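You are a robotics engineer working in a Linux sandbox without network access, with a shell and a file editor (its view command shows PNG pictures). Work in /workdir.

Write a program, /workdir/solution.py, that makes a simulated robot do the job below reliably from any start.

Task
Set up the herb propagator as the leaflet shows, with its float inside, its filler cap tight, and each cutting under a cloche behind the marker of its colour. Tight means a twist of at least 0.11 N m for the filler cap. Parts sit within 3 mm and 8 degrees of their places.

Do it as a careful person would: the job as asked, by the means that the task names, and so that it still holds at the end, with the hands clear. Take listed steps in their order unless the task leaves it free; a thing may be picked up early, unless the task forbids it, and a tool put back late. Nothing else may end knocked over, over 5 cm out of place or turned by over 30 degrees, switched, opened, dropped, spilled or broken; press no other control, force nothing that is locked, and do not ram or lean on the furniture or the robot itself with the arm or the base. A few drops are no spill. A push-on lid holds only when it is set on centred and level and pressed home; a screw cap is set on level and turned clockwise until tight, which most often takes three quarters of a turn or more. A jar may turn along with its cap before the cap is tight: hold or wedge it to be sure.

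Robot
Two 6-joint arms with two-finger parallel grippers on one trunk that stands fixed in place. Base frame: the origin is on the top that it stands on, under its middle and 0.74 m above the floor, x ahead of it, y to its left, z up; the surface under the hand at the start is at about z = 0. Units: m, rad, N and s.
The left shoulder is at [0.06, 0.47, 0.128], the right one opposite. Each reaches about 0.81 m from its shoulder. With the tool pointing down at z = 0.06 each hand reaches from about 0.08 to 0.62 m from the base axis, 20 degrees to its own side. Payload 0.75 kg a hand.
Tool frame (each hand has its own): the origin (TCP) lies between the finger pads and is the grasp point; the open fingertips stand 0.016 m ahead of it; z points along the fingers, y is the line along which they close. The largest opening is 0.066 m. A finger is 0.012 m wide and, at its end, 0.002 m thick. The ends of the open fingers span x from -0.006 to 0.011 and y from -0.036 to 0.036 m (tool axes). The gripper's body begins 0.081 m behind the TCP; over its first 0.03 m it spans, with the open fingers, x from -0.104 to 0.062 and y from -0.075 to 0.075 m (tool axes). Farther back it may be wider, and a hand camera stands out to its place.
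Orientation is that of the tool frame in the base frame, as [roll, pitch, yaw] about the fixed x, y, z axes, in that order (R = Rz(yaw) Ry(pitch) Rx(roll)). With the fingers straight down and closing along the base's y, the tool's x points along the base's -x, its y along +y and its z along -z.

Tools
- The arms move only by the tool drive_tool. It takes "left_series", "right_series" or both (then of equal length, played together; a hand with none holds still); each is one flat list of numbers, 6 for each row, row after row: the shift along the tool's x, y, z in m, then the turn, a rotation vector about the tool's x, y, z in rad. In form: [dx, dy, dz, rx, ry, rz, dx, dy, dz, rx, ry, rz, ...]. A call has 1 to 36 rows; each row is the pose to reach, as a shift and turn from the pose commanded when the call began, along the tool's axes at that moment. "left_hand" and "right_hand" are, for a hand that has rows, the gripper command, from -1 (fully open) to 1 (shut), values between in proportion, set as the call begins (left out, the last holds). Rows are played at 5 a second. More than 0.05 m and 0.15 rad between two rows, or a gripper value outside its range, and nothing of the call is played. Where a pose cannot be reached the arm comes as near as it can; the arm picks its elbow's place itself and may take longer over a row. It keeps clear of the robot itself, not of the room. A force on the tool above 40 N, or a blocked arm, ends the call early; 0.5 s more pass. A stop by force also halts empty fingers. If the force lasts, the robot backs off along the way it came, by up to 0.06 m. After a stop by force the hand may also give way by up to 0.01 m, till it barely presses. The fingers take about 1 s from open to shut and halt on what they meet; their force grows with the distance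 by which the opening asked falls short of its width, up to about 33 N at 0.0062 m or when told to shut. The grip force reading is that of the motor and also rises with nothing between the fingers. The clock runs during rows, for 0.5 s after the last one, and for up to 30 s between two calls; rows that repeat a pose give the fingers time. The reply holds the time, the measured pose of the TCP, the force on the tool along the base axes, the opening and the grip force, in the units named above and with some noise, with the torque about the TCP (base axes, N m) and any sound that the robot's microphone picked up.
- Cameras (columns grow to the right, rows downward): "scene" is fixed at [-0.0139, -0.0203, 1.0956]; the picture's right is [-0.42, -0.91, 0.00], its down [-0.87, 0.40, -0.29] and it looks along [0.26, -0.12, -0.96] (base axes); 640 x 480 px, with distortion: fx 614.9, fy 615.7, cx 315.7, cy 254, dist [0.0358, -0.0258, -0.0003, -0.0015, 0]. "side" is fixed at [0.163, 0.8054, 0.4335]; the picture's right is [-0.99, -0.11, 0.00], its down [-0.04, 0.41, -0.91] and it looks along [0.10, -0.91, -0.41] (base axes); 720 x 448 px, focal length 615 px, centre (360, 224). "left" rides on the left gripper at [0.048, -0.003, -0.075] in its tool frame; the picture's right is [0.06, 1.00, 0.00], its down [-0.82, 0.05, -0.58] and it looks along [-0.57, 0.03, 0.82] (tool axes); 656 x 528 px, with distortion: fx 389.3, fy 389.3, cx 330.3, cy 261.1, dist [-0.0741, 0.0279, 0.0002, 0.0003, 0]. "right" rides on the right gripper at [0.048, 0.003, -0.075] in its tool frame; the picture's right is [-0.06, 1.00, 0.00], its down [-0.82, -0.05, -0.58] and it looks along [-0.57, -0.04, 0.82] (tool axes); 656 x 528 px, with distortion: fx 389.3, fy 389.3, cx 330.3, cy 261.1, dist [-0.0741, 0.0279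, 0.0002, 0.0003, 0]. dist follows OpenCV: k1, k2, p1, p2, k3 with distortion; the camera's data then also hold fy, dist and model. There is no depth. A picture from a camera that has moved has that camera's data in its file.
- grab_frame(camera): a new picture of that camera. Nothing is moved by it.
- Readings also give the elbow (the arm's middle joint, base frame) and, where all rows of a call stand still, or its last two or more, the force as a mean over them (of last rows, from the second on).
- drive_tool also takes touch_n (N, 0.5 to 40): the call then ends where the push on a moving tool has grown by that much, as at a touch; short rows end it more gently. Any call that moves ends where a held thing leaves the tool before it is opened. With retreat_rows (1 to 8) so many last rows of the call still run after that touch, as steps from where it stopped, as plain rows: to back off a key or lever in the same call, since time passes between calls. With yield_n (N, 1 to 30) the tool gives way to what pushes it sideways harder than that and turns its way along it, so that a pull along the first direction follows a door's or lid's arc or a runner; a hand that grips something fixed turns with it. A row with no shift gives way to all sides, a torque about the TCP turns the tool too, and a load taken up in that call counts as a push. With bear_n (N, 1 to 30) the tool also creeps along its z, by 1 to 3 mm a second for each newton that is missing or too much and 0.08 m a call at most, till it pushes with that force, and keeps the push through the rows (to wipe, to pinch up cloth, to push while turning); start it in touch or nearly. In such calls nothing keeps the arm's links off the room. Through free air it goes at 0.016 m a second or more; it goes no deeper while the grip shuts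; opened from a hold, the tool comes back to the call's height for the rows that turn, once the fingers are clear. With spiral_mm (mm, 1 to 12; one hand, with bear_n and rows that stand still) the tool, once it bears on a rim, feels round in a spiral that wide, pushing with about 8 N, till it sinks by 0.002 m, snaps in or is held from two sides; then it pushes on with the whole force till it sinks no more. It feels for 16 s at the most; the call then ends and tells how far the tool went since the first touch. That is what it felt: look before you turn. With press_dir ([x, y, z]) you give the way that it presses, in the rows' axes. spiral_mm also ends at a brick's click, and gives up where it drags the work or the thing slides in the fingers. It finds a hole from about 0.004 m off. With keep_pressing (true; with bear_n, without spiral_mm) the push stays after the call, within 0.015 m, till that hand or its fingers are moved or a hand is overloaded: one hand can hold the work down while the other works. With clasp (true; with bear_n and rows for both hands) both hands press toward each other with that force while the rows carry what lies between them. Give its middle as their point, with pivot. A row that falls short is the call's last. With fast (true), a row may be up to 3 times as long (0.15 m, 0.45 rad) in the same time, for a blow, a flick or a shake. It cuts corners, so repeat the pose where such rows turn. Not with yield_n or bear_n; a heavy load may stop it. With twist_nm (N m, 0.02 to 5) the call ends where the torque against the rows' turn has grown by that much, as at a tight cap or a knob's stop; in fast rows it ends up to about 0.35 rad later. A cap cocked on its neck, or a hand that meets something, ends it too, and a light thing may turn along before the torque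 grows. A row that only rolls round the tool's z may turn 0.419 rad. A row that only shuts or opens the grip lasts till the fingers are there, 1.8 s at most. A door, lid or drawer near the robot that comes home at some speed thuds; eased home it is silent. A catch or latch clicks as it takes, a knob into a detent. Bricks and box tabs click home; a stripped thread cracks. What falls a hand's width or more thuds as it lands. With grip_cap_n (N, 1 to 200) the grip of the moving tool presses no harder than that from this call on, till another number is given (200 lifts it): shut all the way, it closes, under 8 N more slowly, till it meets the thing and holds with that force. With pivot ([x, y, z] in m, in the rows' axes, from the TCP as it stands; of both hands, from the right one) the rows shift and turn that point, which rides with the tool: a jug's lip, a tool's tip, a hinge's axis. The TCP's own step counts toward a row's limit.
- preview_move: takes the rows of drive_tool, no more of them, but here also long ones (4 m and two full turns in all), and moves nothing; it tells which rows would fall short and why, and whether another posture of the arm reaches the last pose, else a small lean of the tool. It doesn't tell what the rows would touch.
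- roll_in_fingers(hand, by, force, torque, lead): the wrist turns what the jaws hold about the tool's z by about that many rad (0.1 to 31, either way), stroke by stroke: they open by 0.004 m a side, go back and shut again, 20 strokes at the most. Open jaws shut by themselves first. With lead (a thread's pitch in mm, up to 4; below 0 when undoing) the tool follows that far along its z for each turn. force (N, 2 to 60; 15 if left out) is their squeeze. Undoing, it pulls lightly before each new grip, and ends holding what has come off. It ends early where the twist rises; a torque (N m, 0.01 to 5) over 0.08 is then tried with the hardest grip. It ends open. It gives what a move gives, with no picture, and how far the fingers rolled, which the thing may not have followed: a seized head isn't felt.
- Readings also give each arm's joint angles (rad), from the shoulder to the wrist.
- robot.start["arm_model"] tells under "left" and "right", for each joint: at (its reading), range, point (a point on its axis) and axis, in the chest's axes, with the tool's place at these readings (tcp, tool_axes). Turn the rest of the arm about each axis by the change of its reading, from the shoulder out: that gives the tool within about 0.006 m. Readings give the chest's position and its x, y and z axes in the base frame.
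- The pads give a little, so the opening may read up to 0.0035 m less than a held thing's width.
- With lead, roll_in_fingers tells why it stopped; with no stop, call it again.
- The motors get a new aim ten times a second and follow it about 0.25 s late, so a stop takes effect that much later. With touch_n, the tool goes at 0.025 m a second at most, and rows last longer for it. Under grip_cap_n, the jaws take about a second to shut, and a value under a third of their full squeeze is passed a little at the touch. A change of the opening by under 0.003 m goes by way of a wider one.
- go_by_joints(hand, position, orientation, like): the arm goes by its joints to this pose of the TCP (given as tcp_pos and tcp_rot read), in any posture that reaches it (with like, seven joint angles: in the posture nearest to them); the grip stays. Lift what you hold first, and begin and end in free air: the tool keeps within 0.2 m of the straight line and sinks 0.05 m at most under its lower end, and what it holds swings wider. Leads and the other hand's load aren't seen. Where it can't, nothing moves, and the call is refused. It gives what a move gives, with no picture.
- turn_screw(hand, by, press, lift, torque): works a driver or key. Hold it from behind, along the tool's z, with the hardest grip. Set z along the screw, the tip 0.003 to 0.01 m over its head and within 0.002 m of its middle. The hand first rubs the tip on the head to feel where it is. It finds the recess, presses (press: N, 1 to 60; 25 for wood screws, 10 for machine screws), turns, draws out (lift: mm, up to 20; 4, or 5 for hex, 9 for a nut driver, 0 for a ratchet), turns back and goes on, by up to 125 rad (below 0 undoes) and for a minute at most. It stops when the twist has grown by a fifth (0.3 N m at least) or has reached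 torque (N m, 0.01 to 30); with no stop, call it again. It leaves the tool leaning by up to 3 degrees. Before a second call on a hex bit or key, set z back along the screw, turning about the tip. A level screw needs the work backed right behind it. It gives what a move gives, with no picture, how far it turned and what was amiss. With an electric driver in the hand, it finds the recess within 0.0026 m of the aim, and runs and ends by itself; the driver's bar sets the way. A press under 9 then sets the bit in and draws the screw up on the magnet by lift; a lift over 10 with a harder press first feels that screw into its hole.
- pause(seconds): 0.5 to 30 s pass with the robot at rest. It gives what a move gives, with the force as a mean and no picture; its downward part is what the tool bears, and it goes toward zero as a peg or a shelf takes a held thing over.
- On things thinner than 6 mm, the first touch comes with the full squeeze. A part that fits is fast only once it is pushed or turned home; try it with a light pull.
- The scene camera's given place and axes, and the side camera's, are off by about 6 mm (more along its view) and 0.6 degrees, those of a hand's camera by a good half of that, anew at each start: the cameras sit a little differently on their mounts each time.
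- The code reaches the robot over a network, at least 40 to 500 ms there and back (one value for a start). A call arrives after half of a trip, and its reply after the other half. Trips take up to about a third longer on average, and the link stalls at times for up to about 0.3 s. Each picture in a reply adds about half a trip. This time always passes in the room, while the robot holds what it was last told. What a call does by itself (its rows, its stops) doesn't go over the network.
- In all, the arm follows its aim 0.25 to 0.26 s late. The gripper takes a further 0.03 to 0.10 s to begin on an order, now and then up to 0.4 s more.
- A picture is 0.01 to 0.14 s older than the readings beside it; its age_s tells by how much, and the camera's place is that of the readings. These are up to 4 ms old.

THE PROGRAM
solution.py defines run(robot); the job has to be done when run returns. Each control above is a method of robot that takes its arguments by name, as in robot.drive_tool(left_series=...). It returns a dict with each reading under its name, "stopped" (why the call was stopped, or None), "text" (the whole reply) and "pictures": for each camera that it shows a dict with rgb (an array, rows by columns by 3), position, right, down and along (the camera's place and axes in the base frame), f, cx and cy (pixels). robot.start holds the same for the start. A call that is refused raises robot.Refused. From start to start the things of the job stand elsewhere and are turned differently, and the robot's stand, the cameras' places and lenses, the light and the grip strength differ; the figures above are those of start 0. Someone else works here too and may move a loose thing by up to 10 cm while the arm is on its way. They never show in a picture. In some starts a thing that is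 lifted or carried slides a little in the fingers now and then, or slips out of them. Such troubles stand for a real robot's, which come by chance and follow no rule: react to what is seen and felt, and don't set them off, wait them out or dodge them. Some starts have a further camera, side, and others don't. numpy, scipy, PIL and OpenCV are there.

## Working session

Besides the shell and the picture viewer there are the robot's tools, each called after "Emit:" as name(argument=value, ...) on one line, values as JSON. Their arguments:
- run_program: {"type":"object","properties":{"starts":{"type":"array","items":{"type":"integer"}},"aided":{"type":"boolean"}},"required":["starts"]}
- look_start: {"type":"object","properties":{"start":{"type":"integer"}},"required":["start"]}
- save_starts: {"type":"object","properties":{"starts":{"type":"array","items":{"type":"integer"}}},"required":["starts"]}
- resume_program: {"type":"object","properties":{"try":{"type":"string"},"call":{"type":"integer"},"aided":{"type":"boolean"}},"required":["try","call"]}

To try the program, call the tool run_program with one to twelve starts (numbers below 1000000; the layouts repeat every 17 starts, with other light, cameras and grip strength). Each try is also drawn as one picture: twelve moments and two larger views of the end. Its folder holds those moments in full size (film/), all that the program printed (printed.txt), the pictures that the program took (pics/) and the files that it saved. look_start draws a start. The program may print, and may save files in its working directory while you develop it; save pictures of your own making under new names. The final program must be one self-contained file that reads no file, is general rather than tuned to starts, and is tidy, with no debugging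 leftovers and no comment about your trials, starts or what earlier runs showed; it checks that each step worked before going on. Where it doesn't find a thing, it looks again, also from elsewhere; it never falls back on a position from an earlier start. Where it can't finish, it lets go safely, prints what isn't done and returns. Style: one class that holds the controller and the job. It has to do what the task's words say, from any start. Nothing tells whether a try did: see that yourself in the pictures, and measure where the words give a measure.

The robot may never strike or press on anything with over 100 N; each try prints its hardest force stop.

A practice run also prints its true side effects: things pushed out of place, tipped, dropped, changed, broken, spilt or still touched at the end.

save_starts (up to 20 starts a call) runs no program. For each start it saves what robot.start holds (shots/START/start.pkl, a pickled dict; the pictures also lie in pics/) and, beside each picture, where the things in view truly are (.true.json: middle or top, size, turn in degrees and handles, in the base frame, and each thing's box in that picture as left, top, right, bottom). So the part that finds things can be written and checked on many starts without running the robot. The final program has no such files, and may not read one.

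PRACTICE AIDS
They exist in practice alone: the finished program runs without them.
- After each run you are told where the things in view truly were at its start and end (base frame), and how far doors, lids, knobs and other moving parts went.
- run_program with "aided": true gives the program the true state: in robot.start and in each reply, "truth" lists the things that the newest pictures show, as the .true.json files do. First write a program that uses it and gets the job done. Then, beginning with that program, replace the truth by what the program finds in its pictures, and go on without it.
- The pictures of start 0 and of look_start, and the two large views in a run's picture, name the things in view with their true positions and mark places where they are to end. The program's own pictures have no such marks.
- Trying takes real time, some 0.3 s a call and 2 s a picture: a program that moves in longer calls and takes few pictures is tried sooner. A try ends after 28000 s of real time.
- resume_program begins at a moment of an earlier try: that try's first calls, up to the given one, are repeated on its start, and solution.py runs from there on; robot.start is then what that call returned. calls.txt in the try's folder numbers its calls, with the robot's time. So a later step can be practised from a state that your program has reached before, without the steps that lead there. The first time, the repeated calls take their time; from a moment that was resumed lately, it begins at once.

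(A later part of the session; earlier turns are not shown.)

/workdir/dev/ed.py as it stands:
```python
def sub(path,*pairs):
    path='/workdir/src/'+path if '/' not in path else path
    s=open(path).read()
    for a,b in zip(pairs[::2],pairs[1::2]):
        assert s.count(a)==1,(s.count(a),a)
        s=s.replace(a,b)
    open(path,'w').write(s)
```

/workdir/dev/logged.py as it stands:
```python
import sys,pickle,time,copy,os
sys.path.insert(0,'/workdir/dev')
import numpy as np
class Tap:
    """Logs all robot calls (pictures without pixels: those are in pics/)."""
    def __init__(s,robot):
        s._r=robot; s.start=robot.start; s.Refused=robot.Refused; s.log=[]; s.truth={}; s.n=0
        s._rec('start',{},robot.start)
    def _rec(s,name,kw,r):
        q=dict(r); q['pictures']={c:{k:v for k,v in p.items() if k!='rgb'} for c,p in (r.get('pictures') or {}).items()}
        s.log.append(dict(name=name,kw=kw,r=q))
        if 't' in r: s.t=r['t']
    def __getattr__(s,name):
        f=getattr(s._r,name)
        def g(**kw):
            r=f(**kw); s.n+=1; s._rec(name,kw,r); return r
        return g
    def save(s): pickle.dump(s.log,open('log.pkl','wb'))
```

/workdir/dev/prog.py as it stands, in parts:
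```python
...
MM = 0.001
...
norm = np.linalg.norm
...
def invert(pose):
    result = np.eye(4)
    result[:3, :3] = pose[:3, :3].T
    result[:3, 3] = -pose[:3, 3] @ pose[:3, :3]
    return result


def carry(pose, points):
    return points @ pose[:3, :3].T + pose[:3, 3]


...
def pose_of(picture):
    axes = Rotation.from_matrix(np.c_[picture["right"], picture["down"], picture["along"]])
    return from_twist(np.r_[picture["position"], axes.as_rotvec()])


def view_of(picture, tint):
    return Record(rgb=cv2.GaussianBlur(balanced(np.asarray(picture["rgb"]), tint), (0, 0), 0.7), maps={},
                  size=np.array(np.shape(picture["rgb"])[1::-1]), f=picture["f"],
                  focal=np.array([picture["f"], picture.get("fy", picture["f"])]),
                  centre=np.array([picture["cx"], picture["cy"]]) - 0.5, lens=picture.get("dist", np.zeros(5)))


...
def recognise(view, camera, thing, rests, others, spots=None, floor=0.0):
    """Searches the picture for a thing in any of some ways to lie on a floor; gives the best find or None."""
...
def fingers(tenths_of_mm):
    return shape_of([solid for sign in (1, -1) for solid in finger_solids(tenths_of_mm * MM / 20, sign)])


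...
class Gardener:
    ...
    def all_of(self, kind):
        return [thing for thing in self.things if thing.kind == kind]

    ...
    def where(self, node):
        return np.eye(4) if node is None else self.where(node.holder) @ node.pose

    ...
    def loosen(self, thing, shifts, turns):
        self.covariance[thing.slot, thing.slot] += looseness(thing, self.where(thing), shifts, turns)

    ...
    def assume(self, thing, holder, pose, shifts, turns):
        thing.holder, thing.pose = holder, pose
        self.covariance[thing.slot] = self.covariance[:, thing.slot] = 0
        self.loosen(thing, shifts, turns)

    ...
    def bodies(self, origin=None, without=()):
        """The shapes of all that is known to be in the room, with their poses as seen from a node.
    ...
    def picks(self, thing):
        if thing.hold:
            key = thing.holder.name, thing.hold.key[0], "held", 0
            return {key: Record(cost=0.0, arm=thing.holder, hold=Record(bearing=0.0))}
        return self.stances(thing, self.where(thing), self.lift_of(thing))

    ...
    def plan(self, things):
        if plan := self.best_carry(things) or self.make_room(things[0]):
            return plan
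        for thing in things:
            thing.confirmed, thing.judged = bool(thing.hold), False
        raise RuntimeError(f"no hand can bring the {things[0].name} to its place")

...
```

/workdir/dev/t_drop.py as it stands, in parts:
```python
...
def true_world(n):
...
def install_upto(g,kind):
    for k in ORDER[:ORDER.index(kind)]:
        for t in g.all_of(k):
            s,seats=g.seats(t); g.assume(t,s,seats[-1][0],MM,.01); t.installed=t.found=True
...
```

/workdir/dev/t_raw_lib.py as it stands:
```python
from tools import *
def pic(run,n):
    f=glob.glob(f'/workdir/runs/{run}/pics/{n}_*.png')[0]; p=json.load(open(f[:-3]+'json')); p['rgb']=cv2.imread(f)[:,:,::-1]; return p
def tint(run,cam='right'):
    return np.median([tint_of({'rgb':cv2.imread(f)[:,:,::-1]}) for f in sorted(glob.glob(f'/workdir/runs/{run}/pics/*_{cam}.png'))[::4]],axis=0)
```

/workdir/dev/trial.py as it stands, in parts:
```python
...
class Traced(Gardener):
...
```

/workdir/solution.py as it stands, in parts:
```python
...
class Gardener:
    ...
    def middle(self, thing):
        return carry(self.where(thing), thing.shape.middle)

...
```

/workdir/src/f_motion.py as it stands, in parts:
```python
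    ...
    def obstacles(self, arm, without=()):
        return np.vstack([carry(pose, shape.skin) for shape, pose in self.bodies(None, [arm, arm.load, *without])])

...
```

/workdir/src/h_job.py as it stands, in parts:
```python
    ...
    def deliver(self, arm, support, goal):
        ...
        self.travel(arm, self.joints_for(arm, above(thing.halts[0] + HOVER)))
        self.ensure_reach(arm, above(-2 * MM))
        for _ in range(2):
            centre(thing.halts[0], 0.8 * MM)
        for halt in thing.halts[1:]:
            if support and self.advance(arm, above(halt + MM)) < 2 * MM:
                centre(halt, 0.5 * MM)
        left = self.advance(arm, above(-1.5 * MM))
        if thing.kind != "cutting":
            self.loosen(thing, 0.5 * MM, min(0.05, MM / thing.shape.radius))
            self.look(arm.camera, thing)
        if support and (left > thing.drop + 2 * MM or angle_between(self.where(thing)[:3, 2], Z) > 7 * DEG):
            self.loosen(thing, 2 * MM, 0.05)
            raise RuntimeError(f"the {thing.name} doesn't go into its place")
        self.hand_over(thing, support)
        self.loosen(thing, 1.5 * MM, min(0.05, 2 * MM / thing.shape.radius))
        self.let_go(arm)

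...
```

```bash
cd /workdir; cat dev/t_1017.py; echo ------; cat dev/t_1034.py; echo ------; cat dev/sol_room.py; echo -----; cat dev/ed.py; cat dev/t_drop.py
```

```text
from t_drop import *
g=true_world(1017); install_upto(g,'marker')
L=g.things[0]
if not L.found:
    W=pickle.load(open('/workdir/tmp/world0.pkl','rb')); g.assume(L,None,W[0],MM,.01); L.found=True
red,blue,yel=g.all_of('marker')
s,seats=g.seats(yel); g.assume(yel,s,seats[0][0],MM,.01); yel.installed=True
show=lambda d:sorted((k,round(float(v.cost),1)) for k,v in d.items())
print(g.middle(g.deck),g.middle(red))
for yaw in (145,):
  P=shift(.272,-.225,.024)@turn('z',yaw*DEG)@turn('y',66*DEG)@shift(*-blue.shape.middle)
  g.assume(blue,None,P,MM,.01); blue.carried=True
  print('picks',show(g.picks(blue)))
  s,seats=g.seats(blue)
  for seat,c in seats[:1]: print('places',show(g.stances(blue,g.where(s)@seat,blue.halts[0]+HOVER)))
  print('red picks',show(g.picks(red)))
  for t in (blue,red,blue):
    if t.installed: continue
    for _ in range(4):
      try: p=g.plan([t])
      except RuntimeError as e: print(e); break
      print(t.name,p.arm.name,p.hold.key,p.cost,p.final,p.support and p.support.name)
      g.assume(t,p.support,invert(g.where(p.support))@p.goal,MM,.01)
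      if p.final: t.installed=True; break
------
from t_drop import *
from t_raw_lib import *
run='054_start1034'; T=tint(run); g=true_world(1017); install_upto(g,'marker'); red,blue,yel=g.all_of('marker'); blue.carried=True; blue.found=yel.found=False
ims=[]
for n in (872,874,876,879,884,886,888,890,893,895,898,900,904,930,934,936):
    p=pic(run,n); v=view_of(p,T); v.crisp=1; eye=pose_of(p)
    others=[(s,invert(eye)@P) for s,P in g.bodies(None,[blue,*g.arms])]
    t0=time.time(); f=recognise(v,eye,blue,blue.rests,others)
    im=np.zeros((340,340,3),np.uint8)
    if f:
        W=eye@f.fit.pose; print(n,'rest',[r is f.rest for r in blue.rests].index(True),'score %.2f share %.2f'%(f.score,f.fit.share),carry(W,blue.shape.middle),'tilt %.0f'%np.degrees(angle_between(W[:3,2],Z)),W[:3,2],'%.1fs'%(time.time()-t0))
        a=fit_picture(v,f.fit,338); im[:a.shape[0],:a.shape[1]]=a
    else: print(n,None)
    ims.append(im)
cv2.imwrite('/workdir/tmp/m.png',np.vstack([np.hstack(ims[i:i+4]) for i in range(0,len(ims),4)]))
------
import sys; sys.path.insert(0,'/workdir/dev')
from trial import *
import t_drop
def run(robot):
    robot=Tap(robot); Traced.out=open('trace.txt','w'); os.system('cp /workdir/dev/prog.py prog_used.py'); Traced.until=time.time()+900
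    w=t_drop.true_world(1017)
    g=Traced(Record(start=pickle.load(open('/workdir/shots/1017/start.pkl','rb')))); g.robot=robot
    for t,u in zip(g.things,w.things):
        if u.found: g.assume(t,None,w.where(u),2*MM,.01); t.found=t.confirmed=True
    g.assume(g.tray,None,[g.note_board(b) for b in BOARDS][0],2*MM,[.003,.003,.015]); g.face_markers()
    g.trough.installed=g.prepared=g.cap_tight=True; g.trough.well_votes=99
    t_drop.install_upto(g,'marker')
    red,blue,yel=g.all_of('marker'); s,seats=g.seats(yel); g.assume(yel,s,seats[0][0],MM,.01); yel.installed=True
    g.hand_over(g.deck,None); g.assume(g.trough,g.deck,shift(z=-DECK_TOP),.5*MM,.003)
    blue.carried=True; g.lose(blue)
    try:
        g.call('pause',seconds=.5); g.relax(); g.study(g.arms[1],g.deck,4); go_on(g)
        print('GRADE',grade(robot.grab_frame(camera='scene')['truth']))
    finally: robot.save()
-----
def sub(path,*pairs):
    path='/workdir/src/'+path if '/' not in path else path
    s=open(path).read()
    for a,b in zip(pairs[::2],pairs[1::2]):
        assert s.count(a)==1,(s.count(a),a)
        s=s.replace(a,b)
    open(path,'w').write(s)
"""t_drop.py -- worlds built from truth, with one part dropped."""
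from t_plan import *
def true_world(n):
    run=SURVEYS[0]; g=Gardener(Replay(run)); T=truth_start(n); used=[]
    for a in g.arms: g.set_joints(a,a.home)
    for t in g.things:
        c=[x for x in T if NAMES.get(x['name'],x['name'])==t.name and not any(x is u for u in used)] or [x for x in T if t.kind=='leaflet' and 'leaflet' in x['name']]
        if not c: continue
        x=c[0]; used.append(x); P=shift(*x['centre'][:2])@turn('z',(0 if t.kind=='leaflet' else x['yaw'])*DEG)@t.rests[0].pose
        g.assume(t,None,P,MM,.01); t.found=t.confirmed=True
    g.tray.pose=[g.note_board(b) for b in BOARDS][0]; g.face_markers(); g.trough.installed=g.prepared=True
    return g
def install_upto(g,kind):
    for k in ORDER[:ORDER.index(kind)]:
        for t in g.all_of(k):
            s,seats=g.seats(t); g.assume(t,s,seats[-1][0],MM,.01); t.installed=t.found=True
if __name__=='__main__':
    for x in truth_start(1009): print(x['name'],x['centre'],x.get('yaw'))
    g=true_world(1009); print([t.name for t in g.things if not t.found]); install_upto(g,'marker')
    for t in g.all_of('marker'):
        s,seats=g.seats(t); g.assume(t,s,seats[0][0],MM,.01); t.installed=True
    t=g.all_of('marker')[0]; t.installed=False; t.carried=True
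    g.assume(t,None,shift(.136,-.166,-.004)@turn('z',69*DEG)@t.rests[1].pose,MM,.01)
    show=lambda d:sorted((k,round(v.cost,1)) for k,v in d.items())
    print('picks',show(g.picks(t)))
    s,seats=g.seats(t)
    for seat,c in seats: print('places',show(g.stances(t,g.where(s)@seat,t.halts[0]+HOVER)))
    for x in (-75,0,75):
      for yaw in (0,np.pi): print('tray',x,yaw,show(g.stances(t,g.tray@shift(x*MM,0,8*MM)@turn('z',yaw),.041)))
```

```bash
cd /workdir/dev; cat > t_1034b.py <<'EOF'
from t_drop import *
from t_raw_lib import *
run='054_start1034'; T=tint(run); g=true_world(1017); install_upto(g,'marker'); red,blue,yel=g.all_of('marker')
L=g.things[0]
if not L.found:
    W=pickle.load(open('/workdir/tmp/world0.pkl','rb')); g.assume(L,None,W[0],MM,.01); L.found=True
blue.carried=True; blue.found=False
s,seats=g.seats(yel); g.assume(yel,s,seats[0][0],MM,.01); yel.installed=True
poses=[]
for n in (884,890,900,934):
    p=pic(run,n); v=view_of(p,T); v.crisp=1; eye=pose_of(p)
    others=[(s,invert(eye)@P) for s,P in g.bodies(None,[blue,*g.arms])]
    f=recognise(v,eye,blue,blue.rests,others)
    if f: poses.append(eye@f.fit.pose); print(n,carry(poses[-1],blue.shape.middle),poses[-1][:3,2],poses[-1][:3,1])
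pickle.dump(poses,open('/workdir/tmp/p1034.pkl','wb'))
show=lambda d:sorted((round(float(v.cost),1),k) for k,v in d.items())[:8]
for P in poses[:2]:
    blue.installed=False
    g.assume(blue,None,P,MM,.01); blue.found=True
    print('picks',show(g.picks(blue)))
    for _ in range(4):
      t0=time.time()
      try: p=g.plan([blue])
      except RuntimeError as e: print(e); break
      print(p.thing.name,p.arm.name,p.hold.key,round(p.cost,1),p.final,p.support and p.support.name,'%.0fs'%(time.time()-t0))
      g.assume(p.thing,p.support,invert(g.where(p.support))@p.goal,MM,.01)
      if p.final: break
EOF
timeout 300 python t_1034b.py; grep -n "def holds_of" -A40 ../src/d_reach.py
```

```text
884 [ 0.312 -0.128  0.031] [-0.251  0.196 -0.948] [ 0.856 -0.412 -0.312]
890 [ 0.312 -0.139  0.028] [-0.24   0.154 -0.958] [ 0.87  -0.404 -0.283]
900 [ 0.314 -0.14   0.027] [-0.201  0.125 -0.972] [ 0.882 -0.409 -0.235]
934 [ 0.313 -0.126  0.031] [-0.26   0.187 -0.947] [ 0.86  -0.402 -0.315]
picks []
no hand can bring the blue marker to its place
picks [(2.5, ('right', 3, 130, 0)), (3.1, ('left', 3, 130, 0)), (3.1, ('right', 2, 130, 0)), (3.6, ('left', 2, 130, 0))]
blue marker right (2, 130, 0) 12.6 False None 12s
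blue marker left (3, 50, 0) 5.4 True deck 3s
57:def holds_of(thing, pose):
58-    """The ways to pinch a thing at a pose from above; the hold that it is in already is judged with some grace."""
59-    spins = np.arange(0, 360, 15) * DEG + np.arctan2(pose[2, 1], pose[2, 0])
60-    ways = []
61-    for number, grip_ in enumerate(thing.grips):
62-        bearings = spins if thing.round else np.array([grip_.closing, grip_.closing + 180]) * DEG
63-        ways += [(number, lean, shift(*np.multiply(grip_.at[:2], MM)), hold_pose(grip_, lean * DEG), bearings)
64-                 for lean in grip_.leans]
65-    if thing.hold:
66-        tool = invert(thing.pose)
67-        bearings = spins - np.arctan2(tool[1, 1], tool[0, 1]) if thing.round else [0]
68-        ways.append((thing.hold.key[0], "held", np.eye(4), tool, bearings))
69-    for number, lean, foot, tool, bearings in ways:
70-        grace, steepest = lean == "held", 0.75 if thing.round or not thing.grips[number].final else 0.3
71-        for index, bearing in enumerate(bearings):
72-            turned = foot @ turn("z", bearing) @ tool
73-            _, slope, rise, _ = pose[2] @ turned
74-            if abs(slope) < steepest and rise < (-0.4 if grace else -0.49):
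75-                yield Record(key=(number, lean, 0 if thing.round else index), grip=thing.grips[number],
76-                             cost=thing.grips[number].cost + blindness(thing, pose, turned),
77-                             bearing=bearing, pose=turned, grace=grace)
78-
79-
```

```bash
cd /workdir; tail -30 runs/054_start1034/printed.txt; ls runs/054_start1034; sed -n 800,830p runs/054_start1034/calls.txt | cut -c1-150
```

```text
Setback: the right arm's move was cut short (stopped in row 15 (right hand): the held thing left the tool).
Setback: the blue marker isn't where it was.
Setback: no hand can bring the blue marker to its place.
Setback: the blue marker isn't where it was.
Setback: the blue marker isn't where it was.
Not done: put the red marker in, put the blue marker in, check it all over.
calls.txt
film
film.png
pics
printed.txt
solution.py
800 992.7 s grab_frame
801 993.6 s drive_tool
802 994.4 s drive_tool
803 995.2 s drive_tool
804 996.0 s drive_tool
805 996.8 s drive_tool
806 998.2 s drive_tool
807 999.0 s drive_tool
808 999.8 s drive_tool
809 1000.6 s drive_tool
810 1001.5 s drive_tool
811 1002.3 s drive_tool
812 1002.4 s grab_frame
813 1006.5 s drive_tool
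814 1007.3 s go_by_joints
815 1008.1 s go_by_joints
816 1008.9 s go_by_joints
817 1009.7 s go_by_joints
818 1011.4 s drive_tool
819 1011.5 s grab_frame
820 1018.1 s drive_tool
821 1018.2 s grab_frame
822 1027.2 s drive_tool
823 1027.3 s grab_frame
824 1041.3 s drive_tool
825 1042.7 s drive_tool
826 1042.8 s grab_frame
827 1053.4 s drive_tool
828 1053.5 s grab_frame
829 1060.1 s drive_tool
830 1060.2 s grab_frame
```

```bash
cd /workdir; cat src/f_motion.py; cat src/e_filter.py
```

```text
    # ------------------------------------------------------------ moving

    def call(self, control, **arguments):
        reply = getattr(self.robot, control)(**arguments)
        for arm in self.arms:
            self.read_arm(arm, reply)
        return reply

    @staticmethod
    def joints_for(arm, tool):
        return inverse(arm.side, invert(arm.holder.pose) @ tool) - arm.offsets

    def command_anew(self, arm, joints):
        """Sends the arm to an absolute pose, from which later rows can be counted."""
        tool = forward(arm.side, joints)
        self.call("go_by_joints", hand=arm.name, position=tool[:3, 3].tolist(),
                  orientation=Rotation.from_matrix(tool[:3, :3]).as_euler("xyz").tolist(),
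                  like=np.insert(joints, 2, 0).tolist())
        arm.command = joints

    def relax(self):
        """Commands both arms to where they are, which ends any strain and makes their commands known."""
        for arm in self.arms:
            with contextlib.suppress(self.robot.Refused):
                self.command_anew(arm, arm.joints - joint_loads(arm.joints)[0])

    def play(self, arm, commands, opening=None, **options):
        """Plays a path through joint commands; if it is cut short, tells why."""
        rows = []
        for first, last in zip([arm.command, *commands], commands):
            tools = [forward(arm.side, joints) for joints in np.linspace(first, last, 9)]
            pace = max(max(norm(step[:3]) / 0.04, norm(step[3:]) / 0.13) for step in map(between, tools, tools[1:]))
            rows += list(np.linspace(first, last, int(8 * pace) + 2)[1:])
        if opening is not None:
            options[f"{arm.name}_hand"] = float(np.clip(1 - 2 * opening / FULL_OPENING, -1, 1))
        for start in range(0, len(rows), ROWS):
            origin, batch = forward(arm.side, arm.command), rows[start:start + ROWS]
            series = np.ravel([between(origin, forward(arm.side, row)) for row in batch]).tolist()
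            reply = self.call("drive_tool", **{f"{arm.name}_series": series}, **options)
            arm.command = batch[-1]
            if reply["stopped"] or "out of reach" in reply["text"]:
                arm.command = arm.joints
                self.relax()
                return reply["stopped"] or "out of reach"
        return None

    def drive(self, arm, commands, opening=None, **options):
        if reason := self.play(arm, commands, opening, **options):
            raise RuntimeError(f"the {arm.name} arm's move was cut short ({reason.split(';')[0]})")
        if self.has_dropped(arm):
            raise RuntimeError(f"the {arm.load.name} slipped out of the fingers")

    @staticmethod
    def has_dropped(arm):
        return arm.load is not None and arm.opening < 0.6 * arm.grasp

    def ensure_reach(self, arm, *tools):
        origin = forward(arm.side, arm.command)
        rows = [between(origin, forward(arm.side, self.joints_for(arm, tool))) for tool in tools]
        if "fall short" in self.robot.preview_move(**{f"{arm.name}_series": np.ravel(rows).tolist()})["text"]:
            raise RuntimeError(f"the {arm.name} arm would fall short")

    def set_fingers(self, arm, opening, **options):
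        self.drive(arm, [arm.command], opening, **options)

    def step(self, arm, tool):
        """A short straight move that leads each joint by its sag and its friction."""
        wanted = self.joints_for(arm, tool)
        if joint_room(wanted) < -0.03:
            raise RuntimeError(f"the {arm.name} arm is at the end of its reach")
        sag, friction = joint_loads(wanted)
        change, strain = wanted - arm.joints, arm.command + joint_loads(arm.joints)[0] - arm.joints
        lead = np.sign(change) * np.clip(np.sign(change) * strain, 0.8 * friction, 1.5 * friction + 0.003)
        command = np.where(np.abs(change) > 0.0005, wanted + lead - sag, arm.command)
        start = self.where(arm)
        way = between(start, tool)
        between_ends = np.linspace(0, 1, int(norm(way[:3]) / 0.015) + 2)[1:]
        self.drive(arm, [self.joints_for(arm, start @ from_twist(way * part_)) + command - wanted
                         for part_ in between_ends])

    def settle(self, arm, tool, tolerance=0.6 * MM):
        """Corrects the hand's pose. Its height, in which the joints stick most, matters least."""
        point = arm.load.pose[:3, 3] if arm.load else FINGERTIP * MM * Z
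        for _ in range(5):
            miss = (carry(self.where(arm), point) - carry(tool, point)) * (1, 1, 0.25)
            skew = norm(between(self.where(arm), tool)[3:])
            if np.hypot(norm(miss), 0.05 * skew) < tolerance or arm.force[2] > FIRM_TOUCH:
                return
            self.step(arm, tool)

    def obstacles(self, arm, without=()):
        return np.vstack([carry(pose, shape.skin) for shape, pose in self.bodies(None, [arm, arm.load, *without])])

    @staticmethod
    def clearance(arm, joints, opening, obstacles, load=None):
        """How near the hand, the forearm and a load come to the table or the obstacles."""
        _, wrist, tool = arm.holder.pose @ arm_frames(arm.side, joints + arm.offsets)
        near = obstacles[(np.abs(obstacles - wrist[:3, 3]) < (0.4 if load else 0.3)).all(1)]
        points = carry(invert(tool), near)
        close = points[(np.abs(points - (-0.02, 0, -0.1)) < (0.12, 0.11, 0.16)).all(1)]
        folded = np.c_[close[:, 0], np.abs(close[:, 1]) - opening / 2, close[:, 2]]
        gaps = [distance_to(FINGER, folded), distance_to(HAND_BODY, close) - 3 * MM,
                distance_to(LINK.solids, carry(invert(wrist), near)) - 8 * MM,
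                carry(tool, HAND_CORNERS)[:, 2].min() - 11 * MM, body_room(forward(arm.side, joints)) / 2 + 0.01]
        if load:
            gaps.append(distance_to([load.box], carry(invert(load.pose), points)))
        return min(gaps)

    def travel(self, arm, end, opening=None):
        """Swings the arm to a posture, over all that is in the way."""
        start, obstacles = arm.joints, self.obstacles(arm)
        widest = max(arm.opening, opening or 0)
        ends = [(forward(arm.side, joints)[:3, 3], self.clearance(arm, joints, widest, obstacles, arm.load))
                for joints in (start, end)]

        def margin(joints):
            at = forward(arm.side, joints)[:3, 3]
            needed = min(0.025, *[gap - 2 * MM + 0.25 * norm(at - point) for point, gap in ends])
            return self.clearance(arm, joints, widest, obstacles, arm.load) - needed

        routes = []
        for rise in (0, 0.1, 0.2, 0.35, 0.55):
            lift = rise * np.array([0, -1, 0, 0, 0, 0])
            route = [start, start + lift, end + lift, end] if rise else [start, end]
            worst = min(margin(joints) for first, last in zip(route, route[1:])
                        for joints in np.linspace(first, last, int(np.abs(last - first) @ JOINT_LEVERS / 0.025) + 2))
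            routes.append((worst, route))
            if worst >= 0:
                break
        worst, route = max(routes, key=first_of)
        if worst < -0.015:
            raise RuntimeError(f"the {arm.name} arm finds no clear way")
        sag, friction = joint_loads(end)
        heading = np.where(end != route[-2], end - route[-2], end - start)
        command = end - sag + np.clip(3 * heading, -0.8 * friction, 0.8 * friction)
        self.drive(arm, [joints - joint_loads(joints)[0] for joints in route[1:-1]] + [command] * 2, opening)

    def park(self, *arms):
        for arm in arms:
            if np.abs(arm.joints - arm.home)[:3].max() > 0.1:
                self.travel(arm, arm.home)

    def other(self, arm):
        return self.arms[arm is self.arms[0]]

    def vantage(self, arm, point, distance, thing, slant):
        """A pose of the tool whose camera sees a point from a side that hasn't been tried lately, or None."""
        choices = []
        for yaw, lean in itertools.product(np.arange(0, 360, 20) * DEG, np.arange(-60, 46, 15) * DEG):
            tool = turn("z", yaw) @ turn("y", np.pi + lean)
            sight = tool[:3, :3] @ SIGHT_LINE
            eye = point - distance * sight
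            tool[:3, 3] = eye - tool[:3, :3] @ arm.camera.pose[:3, 3]
            joints = self.joints_for(arm, tool)
            if joint_room(joints) > 0.1:
                stale = sum(np.exp(-(norm(tool[:3, 3] - old[:3, 3]) / distance) ** 2 * 4
                                   - norm(between(tool, old)[3:]) ** 2) for old in self.vantages[-4:])
                effort = 0.25 * np.abs(joints - arm.joints).max() + 0.3 * abs(lean)
                choices.append((2 * stale + effort + 1.5 * abs(angle_between(sight, -Z) - slant), tool, joints))
        obstacles, best = self.obstacles(arm), (np.inf, None)
        for cost, tool, joints in sorted(choices, key=first_of):
            if cost < best[0] and self.clearance(arm, joints, FULL_OPENING, obstacles, arm.load) > 0.025:
                cost += 3 * self.obscurity(thing, tool @ arm.camera.pose, arm) if thing else 0
                best = min(best, (cost, tool), key=first_of)
        return best[1]

    def inspect(self, point, distance, chosen, thing=None, slant=20 * DEG):
        """Looks at a point with the chosen arm's camera or, where that can't get there, with the other one."""
        for arm, stretch in itertools.product((chosen, self.other(chosen)), (1, 1.4)):
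            self.park(self.other(arm))
            tool = self.vantage(arm, point, stretch * distance, thing, slant)
            if tool is not None:
                self.vantages.append(tool)
                self.travel(arm, self.joints_for(arm, tool), None if arm.load else FULL_OPENING)
                return self.look(arm.camera, thing)
        return Record(shows=lambda _: False)

    def obscurity(self, thing, camera, arm):
        """How much of a thing is hidden from a camera at a pose, or is seen edge-on."""
        seen = invert(camera) @ self.where(thing)
        points = carry(seen, thing.shape.skin[::len(thing.shape.skin) // 60])
        depth = cast([(shape, invert(camera) @ pose) for shape, pose in self.bodies(None, [thing, arm])],
                     spots_of(points))[0]
        return np.mean(depth < points[:, 2] - 2 * MM) + edge_on(thing, invert(seen)[:3, 3]) / 2

class Gardener:
    """The controller and the job. A step that fails raises RuntimeError and is tried anew."""

    def __init__(self, robot):
        self.robot = robot
        self.nodes, self.covariance = [], np.zeros((0, 0))
        self.arms = [self.add_arm("left", 1), self.add_arm("right", -1)]
        self.scene = self.add_camera("scene", None, [0.006, 0.006, 0.012, 0.01, 0.01, 0.01])
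        self.things = [self.add_node(thing, np.eye(4), None, np.zeros(6)) for thing in make_kit()]
        self.tray = self.add_node(make_tray(), np.eye(4), None, np.zeros(6))
        for thing in [*self.things, self.tray]:
            thing.found = thing.confirmed = thing.carried = thing.judged = thing.installed = False
            thing.placings, thing.hold = 0, None
        self.trough, self.deck, self.cap = (self.all_of(kind)[0] for kind in ("trough", "deck", "cap"))
        self.fixtures = [(shape, np.eye(4)) for shape in FIXTURES]
        self.boards = np.zeros((0, 3))
        self.vantages, self.failed_stances, self.cap_turned = [], [], 0.0
        self.prepared = self.cap_tight = self.checked = False

    def all_of(self, kind):
        return [thing for thing in self.things if thing.kind == kind]

    # ------------------------------------------------------------ the filter

    def add_node(self, node, pose, holder, spreads):
        """Enters something whose pose, relative to its holder, the filter is to keep."""
        node.pose, node.holder, node.slopes = pose, holder, np.eye(6)
        node.slot = slice(6 * len(self.nodes), 6 * len(self.nodes) + 6)
        self.nodes.append(node)
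        self.covariance = block_diag(self.covariance, np.diag(np.square(spreads)))
        return node

    def add_camera(self, name, arm, spreads):
        picture = self.robot.start["pictures"][name]
        mount = invert(self.where(arm)) @ pose_of(picture)
        return self.add_node(Record(name=name, tints=[tint_of(picture)]), mount, arm, spreads)

    def add_arm(self, name, side):
        base = self.add_node(Record(), np.eye(4), None, [0.002] * 3 + [0.004] * 3)
        arm = Record(name=name, side=side, offsets=np.zeros(6), load=None, gauged=False, engaged=False)
        self.add_node(arm, None, base, JOINT_DOUBT)
        self.read_arm(arm, self.robot.start)
        arm.camera = self.add_camera(name, arm, [0.0035] * 3 + [0.006] * 3)
        arm.home = inverse(side, shift(0.3, 0.55 * side, 0.25) @ turn("y", np.pi))
        return arm

    def read_arm(self, arm, reply):
        tool = shift(*reply[f"{arm.name}_tcp_pos"])
        tool[:3, :3] = Rotation.from_euler("xyz", reply[f"{arm.name}_tcp_rot"]).as_matrix()
        arm.opening, arm.force = reply[f"{arm.name}_width"], np.array(reply[f"{arm.name}_force"])
        self.set_joints(arm, inverse(arm.side, tool))

    @staticmethod
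    def set_joints(arm, joints):
        arm.joints, true = joints, joints + arm.offsets
        arm.pose = forward(arm.side, true)
        arm.slopes = np.transpose([between(arm.pose, forward(arm.side, true + 1e-5 * e)) for e in np.eye(6)]) / 1e-5

    def locate(self, node):
        """A node's pose in the room, and how it changes with the filter's state."""
        if node is None:
            return np.eye(4), np.zeros((6, len(self.covariance)))
        pose, slopes = self.locate(node.holder)
        slopes = adjoint(invert(node.pose)) @ slopes
        slopes[:, node.slot] += node.slopes
        return pose @ node.pose, slopes

    def where(self, node):
        return np.eye(4) if node is None else self.where(node.holder) @ node.pose

    def middle(self, thing):
        return carry(self.where(thing), thing.shape.middle)

    def relative(self, origin, node):
        (first, first_slopes), (second, second_slopes) = self.locate(origin), self.locate(node)
        pose = invert(first) @ second
        return pose, second_slopes - adjoint(invert(pose)) @ first_slopes

    def learn(self, slopes, information, evidence, noise):
        """The Kalman update for a measurement in information form that has further noise on top."""
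        discount = np.linalg.inv(np.eye(6) + information @ (noise + slopes @ self.covariance @ slopes.T))
        gain = self.covariance @ slopes.T @ discount
        change = gain @ evidence
        self.covariance -= gain @ information @ slopes @ self.covariance
        self.covariance = (self.covariance + self.covariance.T) / 2
        for node in self.nodes:
            if hasattr(node, "offsets"):
                node.offsets = node.offsets + change[node.slot]
                self.set_joints(node, node.joints)
            else:
                node.pose = node.pose @ from_twist(change[node.slot])

    def loosen(self, thing, shifts, turns):
        self.covariance[thing.slot, thing.slot] += looseness(thing, self.where(thing), shifts, turns)

    def hand_over(self, thing, holder):
        """From now on the thing moves with this holder."""
        passage = np.eye(len(self.covariance))
        thing.pose, passage[thing.slot] = self.relative(holder, thing)
        thing.holder = holder
        self.covariance = passage @ self.covariance @ passage.T

    def assume(self, thing, holder, pose, shifts, turns):
        thing.holder, thing.pose = holder, pose
        self.covariance[thing.slot] = self.covariance[:, thing.slot] = 0
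        self.loosen(thing, shifts, turns)

    # ------------------------------------------------------------ seeing

    def bodies(self, origin=None, without=()):
        """The shapes of all that is known to be in the room, with their poses as seen from a node.

        Leaving out the tray leaves out the fixtures, of which it is one.
        """
        def kept(node):
            return not any(node is other for other in without)

        found = [(thing.shape, self.where(thing)) for thing in filter(kept, self.things) if thing.found]
        found += self.fixtures if kept(self.tray) else []
        for arm in filter(kept, self.arms):
            elbow, wrist, tool = arm.holder.pose @ arm_frames(arm.side, arm.joints + arm.offsets)
            found += [(LINK, elbow), (LINK, wrist), (HAND, tool), (fingers(round(arm.opening * 1e4)), tool)]
        inward = invert(self.where(origin))
        return [(shape, inward @ pose) for shape, pose in found]

    def take_picture(self, camera, subject):
        picture = self.robot.grab_frame(camera=camera.name)["pictures"][camera.name]
        camera.tints.append(tint_of(picture))
        view = view_of(picture, np.median(camera.tints, axis=0))
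        view.camera, view.subject, view.crisp, view.seen = camera, subject, 1 if camera.holder else 0.45, []
        view.glimpse = 0.4 if camera.holder and not camera.holder.gauged else 0.12
        view.shows = lambda thing: any(thing is other for other in view.seen)
        return view

    def look(self, camera, subject=None):
        """Takes a picture, measures the things in it and searches it for the missing ones."""
        view = self.take_picture(camera, subject)
        if camera.holder:
            self.covariance[camera.holder.slot, camera.holder.slot] += np.diag(JOINT_DRIFT ** 2)
            self.gauge_fingers(view, camera.holder)
        for thing in self.things:
            near = subject and norm((self.middle(thing) - self.middle(subject))[:2]) < 0.02
            wanted = near or not thing.installed or not thing.holder
            if thing.found and wanted and (thing.confirmed or thing.bulky):
                self.track(view, thing)
        for thing in self.things:
            if thing.found and not thing.confirmed and not thing.bulky and camera.holder:
                self.confirm(view, thing)
        for thing in self.things:
            if not thing.found:
                self.adopt(view, thing, self.search(view, thing))
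        return view

    def gauge_fingers(self, view, arm):
        """Learns from the open fingers where the camera sits on the hand, while that is still unknown."""
        expected, slopes = self.relative(arm.camera, arm)
        spread = slopes @ self.covariance @ slopes.T
        if spread[1, 1] > MM ** 2:
            fit = fit_outline(view, fingers(round(arm.opening * 1e4)), expected, spread, [])
            if fit and fit.share > 0.8:
                self.learn(slopes, fit.information, fit.evidence, fit_noise(view, fit, 0.3 * MM))

    def measure(self, view, thing, extra=0.0, guess=None):
        """Fits a thing's outline where the filter, with this much extra covariance, allows it to be."""
        expected, slopes = self.relative(view.camera, thing)
        spread = slopes @ self.covariance @ slopes.T + extra + 1e-10 * np.eye(6)
        middle = carry(expected, thing.shape.middle)
        if angle_between(middle, Z) > np.arctan(0.5 * norm(view.size) / view.f) + thing.shape.radius / norm(middle):
            return None
        shape = thing.potted if thing.kind == "cutting" and thing.holder and self.misfit(thing) < 1 else thing.shape
        fit = fit_outline(view, shape, expected, spread, self.bodies(view.camera, [thing]), guess)
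        if fit is None or fit.edges.exposed < view.glimpse:
            return None
        fit.slopes, fit.good = slopes, fit.share > min(thing.crisp, view.crisp) and fit.surprise < 25
        fit.plain = fit.edges.exposed > (0.3 if thing is view.subject and not thing.bulky else 0.55) and middle[2] < 0.5
        return fit

    def track(self, view, thing, guess=None):
        """Updates a known thing from the picture; doubts it if it should show plainly and doesn't."""
        if not thing.installed and not thing.bulky:
            self.loosen(thing, 0.3 * MM, 0.003)
        first = fit = self.measure(view, thing, guess=guess)
        if fit and thing is self.trough and thing.well_votes < WELL_VOTES:
            first = fit = self.find_well(view, fit)
        if fit and (fit.edges.exposed > 0.3 or thing.hold):
            fit = self.hunt(view, thing, fit)
        if fit and fit.good:
            self.learn(fit.slopes, fit.information, fit.evidence, fit_noise(view, fit, thing.flaw))
            view.seen.append(thing)
            thing.confirmed |= fit.plain and thing.bulky or fit.share > 0.7 and thing.holder is not None
        elif first and first.plain and thing.holder is None:
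            thing.confirmed, thing.found = False, thing.confirmed or not thing.bulky

    def mishaps(self, thing, fit, closely):
        """What could explain a poor fit: the thing has slid or swung in the fingers, or been nudged or tipped.

        Gives poses, each with the shifts and turns by which it may be off and with how unlikely it is.
        """
        if thing.hold and fit.share < (0.85 if thing.kind == "marker" else 0.65):
            for drop in np.array([1.5, 4, 6.5]) * MM:
                yield thing.pose @ shift(*-drop * self.where(thing)[2, :3]), ([0.5 * MM, 0.5 * MM, 1.5 * MM], 0.01), 0
        if thing.hold and fit.share < max(0.6, thing.crisp):
            for swing in np.r_[-8:0, 1:9] * (3 if thing.bulky else 12) * DEG:
                yield PADS @ turn("y", swing) @ invert(PADS) @ thing.pose, (4 * MM, 0.1), 0.2
        if thing is self.tray and fit.share < 0.95:
            for rise in np.array([-3, -1.5, 1.5, 3]) * MM:
                yield shift(z=rise) @ thing.pose, ([MM, MM, 0], 0), 0
        fussy = thing.kind == "marker" and (fit.edges.exposed > 0.85 or not thing.holder)
        if fit.good and fit.share >= closely * (0.9 if fussy else 0.65):
            return
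        nudge = 4 * MM, np.array([1, 1, not thing.round]) * min(0.15, 0.006 / thing.shape.radius)
        if thing.bulky and (thing.installed or thing is self.trough):
            nudge = [8 * MM, 8 * MM, 0], 0.1 * Z
        if thing.kind == "marker" and thing.holder is self.deck:
            nudge = 2 * MM, np.array([0.04, 0, 0])
        most = closely * (2 + thing.round)
        for steps in itertools.product(*[range(-most, most + 1) if free else [0] for free in nudge[1]]):
            if np.abs(steps).sum() <= most:
                tipped = from_twist(np.r_[thing.shape.middle, 2 * nudge[1] * steps]) @ shift(*-thing.shape.middle)
                yield thing.pose @ tipped, nudge, 0.06 * (bool(thing.hold) + any(steps) + np.abs(steps).sum())

    def hunt(self, view, thing, fit):
        """Takes on a mishap if the thing fits the picture clearly better that way; gives the best fit."""
        given, enough = thing.pose, min(0.3, 0.8 * fit.edges.exposed)
        trials = [(fit.share + 0.1 if fit.good else 0, fit, given, (0, 0))]
        for thing.pose, nudge, doubt in list(self.mishaps(thing, fit, thing is view.subject)):
            rival = self.measure(view, thing, looseness(thing, self.where(thing), *nudge))
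            if rival and rival.good and (doubt < 0.1 or rival.share > 0.7 and rival.edges.exposed > enough):
                doubt += 0.3 * max(fit.edges.exposed - rival.edges.exposed, 0) + 0.005 * rival.surprise
                trials.append((rival.share - doubt, rival, thing.pose, nudge))
        _, best, thing.pose, nudge = max(trials, key=first_of)
        self.loosen(thing, *nudge)
        return best

    def find_well(self, view, fit):
        """Turns the trough's model half round if the pictures show the well at its other end."""
        trough, turned = self.trough, fit.pose @ turn("z", np.pi)
        rival = snap_outline(view, trough.shape, turned, turned, 1e6 * np.eye(6), self.bodies(view.camera, [trough]), 3)
        for sign, one in ((1, fit), (-1, rival or fit)):
            trough.well_votes += sign * np.sum(one.matched[one.edges.points[:, 2] < 0.03] - 0.35)
        if trough.well_votes >= 0:
            return fit
        trough.well_votes *= -1
        self.assume(trough, None, trough.pose @ turn("z", np.pi), [0.02, 0.02, 0.0003], [0.001, 0.001, 0.1])
        return self.measure(view, trough, guess=turned)

    def search(self, view, thing, spots=None):
        """Searches the picture for a thing on the table or, if it has been carried, on the propagator."""
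        eye, others = self.where(view.camera), self.bodies(view.camera, [thing])
        rests = [rest for rest in thing.rests if self.prepared or rest.rarity < RARE]
        finds = [recognise(view, eye, thing, rests, others, spots)]
        if thing.carried:
            floor = DECK_TOP - (thing.rests[0].pose[2, 3] if thing.bulky else 4 * MM)
            find = recognise(view, eye, thing, rests, others, spots, floor)
            if find and (np.abs(between(self.where(self.trough), find.pose)[:2]) < self.trough.box.hull[-1, :2]).all():
                finds.append(find)
        return max(filter(None, finds), key=lambda find: find.score, default=None)

    def confirm(self, view, thing):
        """Searches afresh where a doubtful thing is thought to be; it is confirmed if nothing fits better."""
        if thing.holder:
            self.track(view, thing)
        expected, others = self.relative(view.camera, thing)[0], self.bodies(view.camera, [thing])
        middle = carry(expected, thing.shape.middle)
        exposed = visible_edges(view, thing.shape, expected, others).exposed
        if thing.confirmed or not 0.05 < middle[2] < 0.5 or exposed < (0.35 if thing is view.subject else 0.55):
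            return
        fit, find = self.measure(view, thing), self.search(view, thing, [spots_of(middle)])
        borne_out = fit and fit.share > max(0.85, find.fit.share + 0.08 if find else 0)
        if find:
            cosines = np.diag(find.fit.pose[:3, :3].T @ expected[:3, :3])
            apart = norm(np.cross(middle, unit(carry(find.fit.pose, thing.shape.middle))))
            borne_out = borne_out or apart < 0.02 and cosines[2] > 0.95 and (thing.round or abs(cosines[0]) > 0.95)
        if borne_out:
            self.track(view, thing)
            thing.confirmed = view.shows(thing)
        if not thing.confirmed and exposed > 0.55:
            self.adopt(view, thing, find)

    def adopt(self, view, thing, find):
        thing.found, thing.confirmed, thing.well_votes = find is not None, False, 0
        if find:
            wobble = find.rest.wobble
            self.assume(thing, None, find.pose, [0.03, 0.03, min(0.005, 0.3 * wobble)], [wobble, wobble, 0.2])
            self.track(view, thing, find.fit.pose)
```

Emit:
save_starts(starts=[1034])

```text
shots/1034: start.pkl, pics/000_scene.true.json, pics/000_right.true.json, pics/000_left.true.json, pics/000_side.true.json
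```

```bash
cd /workdir/dev; python - <<'EOF'
from ed import sub
sub('h_job.py','''        if thing.kind != "cutting":
            self.loosen(thing, 0.5 * MM''','''        if thing.kind != "cutting" and not self.is_blinded(arm):
            self.loosen(thing, 0.5 * MM''')
sub('f_motion.py','''    def obscurity(self, thing, camera, arm):''','''    def is_blinded(self, arm):
        """Whether something stands so near the hand's camera that it may hide the fingers."""
        return norm(self.obstacles(arm) - self.where(arm.camera)[:3, 3], axis=1).min() < 0.026

    def obscurity(self, thing, camera, arm):''')
EOF
cd ..; ./build.sh; python dev/lint.py; cat dev/trial.py; sed 's#shots/1017/start.pkl#shots/1034/start.pkl#' dev/sol_room.py > dev/sol_1034.py; cat runs/054_start1035/printed.txt
```

```text
unused function run
unused function __init__
"""Dev harness: traces the program into trace.txt, snapshots its state for resume_program."""
import sys,pickle,time,os,traceback,copy
sys.path.insert(0,'/workdir/dev')
from tools import *
from logged import Tap
def f3(v,k=1000,n=1): return '['+' '.join(f'{x*k:.{n}f}' for x in np.ravel(v))+']'
class Traced(Gardener):
    until=1e18; dumps={}; out=None; truth=None; stop_after=None; fits=None
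    def say(s,*a):
        r=s.robot
        print(f'{r.n:4d} {getattr(r,"t",0):6.1f}',*a,file=Traced.out,flush=True)
    def snapshot(s,tag):
        if isinstance(s.robot,Tap):
            d={k:v for k,v in s.__dict__.items() if k not in('robot','fits')}
            os.makedirs('state',exist_ok=True); pickle.dump(d,open(f'state/{s.robot.n}.pkl','wb'))
        s.say('== SNAP',tag,f'cpu {time.process_time():.0f}')
    def call(s,control,**kw):
        r=super().call(control,**kw); s.last=r
        snd=[l for l in r['text'].split('\n') if 'sound' in l.lower() or 'heard' in l.lower()]
        if r['stopped'] or snd or control not in('drive_tool','go_by_joints'): s.say('  !',control,r['stopped'],snd,r.get('fingers rolled',''))
        return r
    def measure(s,view,thing,*a,**k):
        f=super().measure(view,thing,*a,**k)
        if f: view.__dict__.setdefault('fits',[]).append((thing,f))
        return f
    def look(s,camera,subject=None):
        before=None if subject is None else s.where(subject)
        ix=lambda n:None if n is None else [n is m for m in s.nodes].index(True)
        K=('pose','offsets','joints','opening','found','confirmed','installed','carried','well_votes','slopes','gauged')
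        Traced.dumps[s.robot.n+1]=dict(cam=ix(camera),subject=ix(subject),cov=s.covariance.copy(),fix=[p for _,p in s.fixtures],nodes=[dict({k:copy.copy(getattr(n,k)) for k in K if hasattr(n,k)},holder=ix(n.holder),load=ix(getattr(n,'load',None))) for n in s.nodes])
        v=super().look(camera,subject); s.views=getattr(s,'views',0)+1
        if Traced.fits is not None: Traced.fits.append((s.robot.n,v,subject)); v.picture=overlay(s,v,1)
        tr=s.robot.log[-1]['r'].get('truth'); E=errors(s,tr['things'] if isinstance(tr,dict) else tr) if tr else {}
        txt=''
        for t,f in getattr(v,'fits',[]):
            if t is subject or t is s.deck or t is s.trough or (f.plain and not f.good):
                txt+=f' {t.name}:{f.share:.2f}/s{f.surprise:.0f}/e{f.edges.exposed:.2f}{"" if f.good else "X"}'
        if subject is not None:
            i=[t is subject for t in s.things].index(True); d=s.where(subject)@invert(before)
            txt+=' chg'+f3(carry(d,s.middle(subject))-s.middle(subject))+f' tilt{np.degrees(angle_between(s.where(subject)[:3,2],Z)):.1f}'
            if i in E: txt+=' ERR'+f3(E[i][0])+f'{E[i][1]:.0f}'
        s.say(f'  look#{s.views}',camera.name,txt); return v
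    def step(s,arm,tool,*a,**k):
        try: return super().step(arm,tool,*a,**k)
        finally:
            W=s.where(arm); s.say('    step',arm.name[0],'z%.1f'%(W[2,3]*1e3),'miss',f3(W[:3,3]-tool[:3,3]),'%.1f'%np.degrees(norm(between(W,tool)[3:])),'F',f3(s.last[arm.name+'_force'],1),'w%.1f'%(arm.opening*1e3),'g%.0f'%s.last[arm.name+'_grasp_force'])
    def advance(s,arm,goal,*a,**k):
        r=super().advance(arm,goal,*a,**k); s.say('   advance left %.1f'%(r*1e3)); return r
    def travel(s,arm,*a,**k):
        r=super().travel(arm,*a,**k); s.say('   travel',arm.name[0],f3(s.where(arm)[:3,3],1000,0),'w%.1f'%(arm.opening*1e3)); return r
    def set_fingers(s,arm,opening,**k):
        r=super().set_fingers(arm,opening,**k); s.say('   fingers %.1f -> %.1f'%(opening*1e3,arm.opening*1e3),'g%.0f'%s.last[arm.name+'_grasp_force']); return r
    def plan(s,things):
        p=super().plan(things); s.say(' PLAN',p.thing.name,p.arm.name,getattr(p.hold,'key','HELD'),'%.1f'%p.cost,'seat' if p.support else 'TABLE',f3(s.middle(p.thing),1000,0)); return p
    def survey(s,needed):
        r=super().survey(needed); M=[t.name for t in s.things if not t.found],[t.name for t in s.things[1:] if t.found and not t.confirmed]
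        if any(M): s.say(' SURVEY missing, doubt',*M)
    def verify(s,thing,*a):
        try: return super().verify(thing,*a)
        finally:
            sup=s.seats(thing)[0]; P=s.relative(sup,thing)[0]
            s.say(' VERIFY',thing.name,thing.installed,f3(P[:3,3]),'rot',f3(between(np.eye(4),P)[3:],57.3))
    def clear_hands(s):
        s.snapshot(s.undone()[0][0]); prog.print=lambda *a:(s.say(' TROUBLE',*a),isinstance(s.robot,Tap) and 'Setback' not in a[0] and print(a[0][:50])); return super().clear_hands()
    def undone(s):
        U=super().undone()
        if time.time()>Traced.until: return []
        return [] if Traced.stop_after and U and Traced.stop_after in U[0][0] else U
def go_on(g):
    real=g.command_anew; n=[0]
    def skip(*a):
        n[0]+=1
        if n[0]==2: del g.command_anew
    g.command_anew=skip; g.work()
def grade(T):
    """Worst offsets from the truth list."""
    by=lambda n:[x for x in T if NAMES.get(x['name'])==n]; out=[]
    if not by('deck') or not by('trough'): return 'no deck in view'
    def rel(x,ref):
        d=(np.array(x['centre'])-ref['centre'])*1e3; return turn('z',-ref['yaw']*DEG)[:3,:3]@d
    D,TR=by('deck')[0],by('trough')[0]
    want=[('deck',TR,(0,0,41)),('float',TR,(37.5,-30,15)),('cap',D,(-37.5,-34,13))]
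    for c,x in STATIONS.items(): want+=[('pot',D,(x,19,-16)),(c+' cutting',D,(x,19,19)),('cloche',D,(x,19,39)),(c+' marker',D,(x,-40,22))]
    for n,ref,p in want:
        e,tilt=min([(norm(rel(x,ref)-p),x['tilt']) for x in by(n)],default=(999,0))
        if e>2 or tilt>5: out.append(f'{n} {e:.1f}/{tilt}')
    return ', '.join(out) or 'all within 2 mm'
def trial(robot,state=None,todo=None,stop_after=None):
    robot=Tap(robot); Traced.out=open('trace.txt','w'); Traced.stop_after=stop_after
    os.system('cp /workdir/dev/prog.py prog_used.py')
    try:
        if state:
            Traced.until=time.time()+600
            g=Traced.__new__(Traced); g.__dict__.update(pickle.load(open(state,'rb'))); g.robot=robot; open('resumed','w').write(state); [t.__dict__.update(f.__dict__) for t,f in zip(g.things,make_kit())]; (todo or go_on)(g)
        else:
            Traced.until=time.time()+3000; g=Traced(robot); g.work()
        if 'truth' in robot.start: print('GRADE',grade(robot.grab_frame(camera='scene')['truth']))
        print('time %.0f calls %d cpu %.0f'%(robot.t,robot.n,time.process_time()))
    finally: robot.save(); pickle.dump(Traced.dumps,open('looks.pkl','wb'))
class Rerun:
    """Gives the logged replies again, whatever is asked."""
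    class Refused(Exception): pass
    def __init__(s,run,until=None):
        s.L=load_log(run); s.start=with_rgb(s.L[0]['r']) if os.path.exists(f'/workdir/runs/{run}/pics/000_scene.png') else None; s.n=0; s.log=s.L[:1]; s.until=until
    def __getattr__(s,name):
        if name=='t': raise AttributeError
        def g(**kw):
            if s.n==s.until or s.n+1>=len(s.L): raise KeyboardInterrupt
            s.n+=1; e=s.L[s.n]; s.log.append(e)
            if e['name']!=name: print('diverged at',s.n); raise KeyboardInterrupt
            if 't' in e['r']: s.t=e['r']['t']
            return with_rgb(e['r'])
        return g
def rerun(run,snap,until,todo=go_on):
    """Replays a try offline from a snapshot; gives the controller at call `until`."""
    if snap is None: snap=max(int(f[:-4]) for f in os.listdir(f'/workdir/runs/{run}/state') if int(f[:-4])<until)
    r=Rerun(run,until); r.n=snap; Traced.out=open('/workdir/tmp/trace.txt','w'); Traced.fits=[]
    g=Traced.__new__(Traced); g.__dict__.update(pickle.load(open(f'/workdir/runs/{run}/state/{snap}.pkl','rb'))); g.robot=r
    try: todo(g)
    except KeyboardInterrupt: pass
    return g

def looks(run,pick=lambda n,name:True):
    """Gives (call, controller, camera, subject, truth) before each recorded look, with the present code."""
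    r=Replay(run); g=Traced(r); D=pickle.load(open(f'/workdir/runs/{run}/looks.pkl','rb')); Traced.out=open('/workdir/tmp/trace.txt','w')
    for n,d in D.items():
        subject=None if d['subject'] is None else g.nodes[d['subject']]
        if n>=len(r.L) or not pick(n,subject.name if subject else ''): continue
        for node,v in zip(g.nodes,d['nodes']):
            node.__dict__.update({k:copy.copy(x) for k,x in v.items() if k!='load'}); node.holder=None if v['holder'] is None else g.nodes[v['holder']]
            if hasattr(node,'offsets'): node.load=None if v['load'] is None else g.nodes[v['load']]
        for t in g.things: t.hold=any(t is a.load for a in g.arms) or None
        if 'gauged' not in d['nodes'][1]:
            for a in g.arms: a.gauged=g.trough.installed
        g.covariance=np.pad(d['cov'],(0,6*len(g.nodes)-len(d['cov']))); g.fixtures=list(zip(FIXTURES+[b.holders for b in BOARDS],d['fix']))
        r.cur=r.L[n]; r.log=[r.L[n]]; r.n=n; T=r.L[n]['r'].get('truth')
        yield n,g,g.nodes[d['cam']],subject,(T['things'] if isinstance(T,dict) else T)
Setback: the right arm's move was cut short (stopped in row 10 (right hand): the held thing left the tool).
Setback: the yellow marker doesn't go into its place.
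Setback: the yellow marker has swung in the fingers.
Setback: the yellow marker doesn't go into its place.
Setback: the tray isn't where it was.
Setback: no hand can bring the yellow marker to its place.
Setback: no hand can bring the yellow marker to its place.
Setback: no hand can bring the yellow marker to its place.
Setback: no hand can bring the yellow marker to its place.
The propagator is set up.
```

```bash
cd /workdir; sed -i 's/Traced.until=time.time()+900/Traced.until=time.time()+500/' dev/sol_1034.py; cd dev; timeout 100 python - <<'EOF'
import sys
from trial import *
import t_drop
w=t_drop.true_world(1034)
g=Traced(Record(start=pickle.load(open('/workdir/shots/1034/start.pkl','rb'))))
w2=t_drop.true_world(1017)
print([ (t.name, np.round(1e3*norm(w.middle(t)-w2.middle(u)),1)) for t,u in zip(w.things,w2.things)], [t.name for t in w.things if not t.found])
EOF
cd ..; cp dev/sol_1034.py solution.py
```

```text
[('leaflet', np.float64(0.0)), ('trough', np.float64(0.0)), ('deck', np.float64(0.0)), ('float', np.float64(0.0)), ('red cutting', np.float64(0.0)), ('blue cutting', np.float64(0.0)), ('yellow cutting', np.float64(0.0)), ('red marker', np.float64(0.0)), ('blue marker', np.float64(0.0)), ('yellow marker', np.float64(0.0)), ('pot', np.float64(0.0)), ('pot', np.float64(0.0)), ('pot', np.float64(0.0)), ('cloche', np.float64(0.0)), ('cloche', np.float64(0.0)), ('cloche', np.float64(0.0)), ('cap', np.float64(0.0))] ['leaflet']
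```

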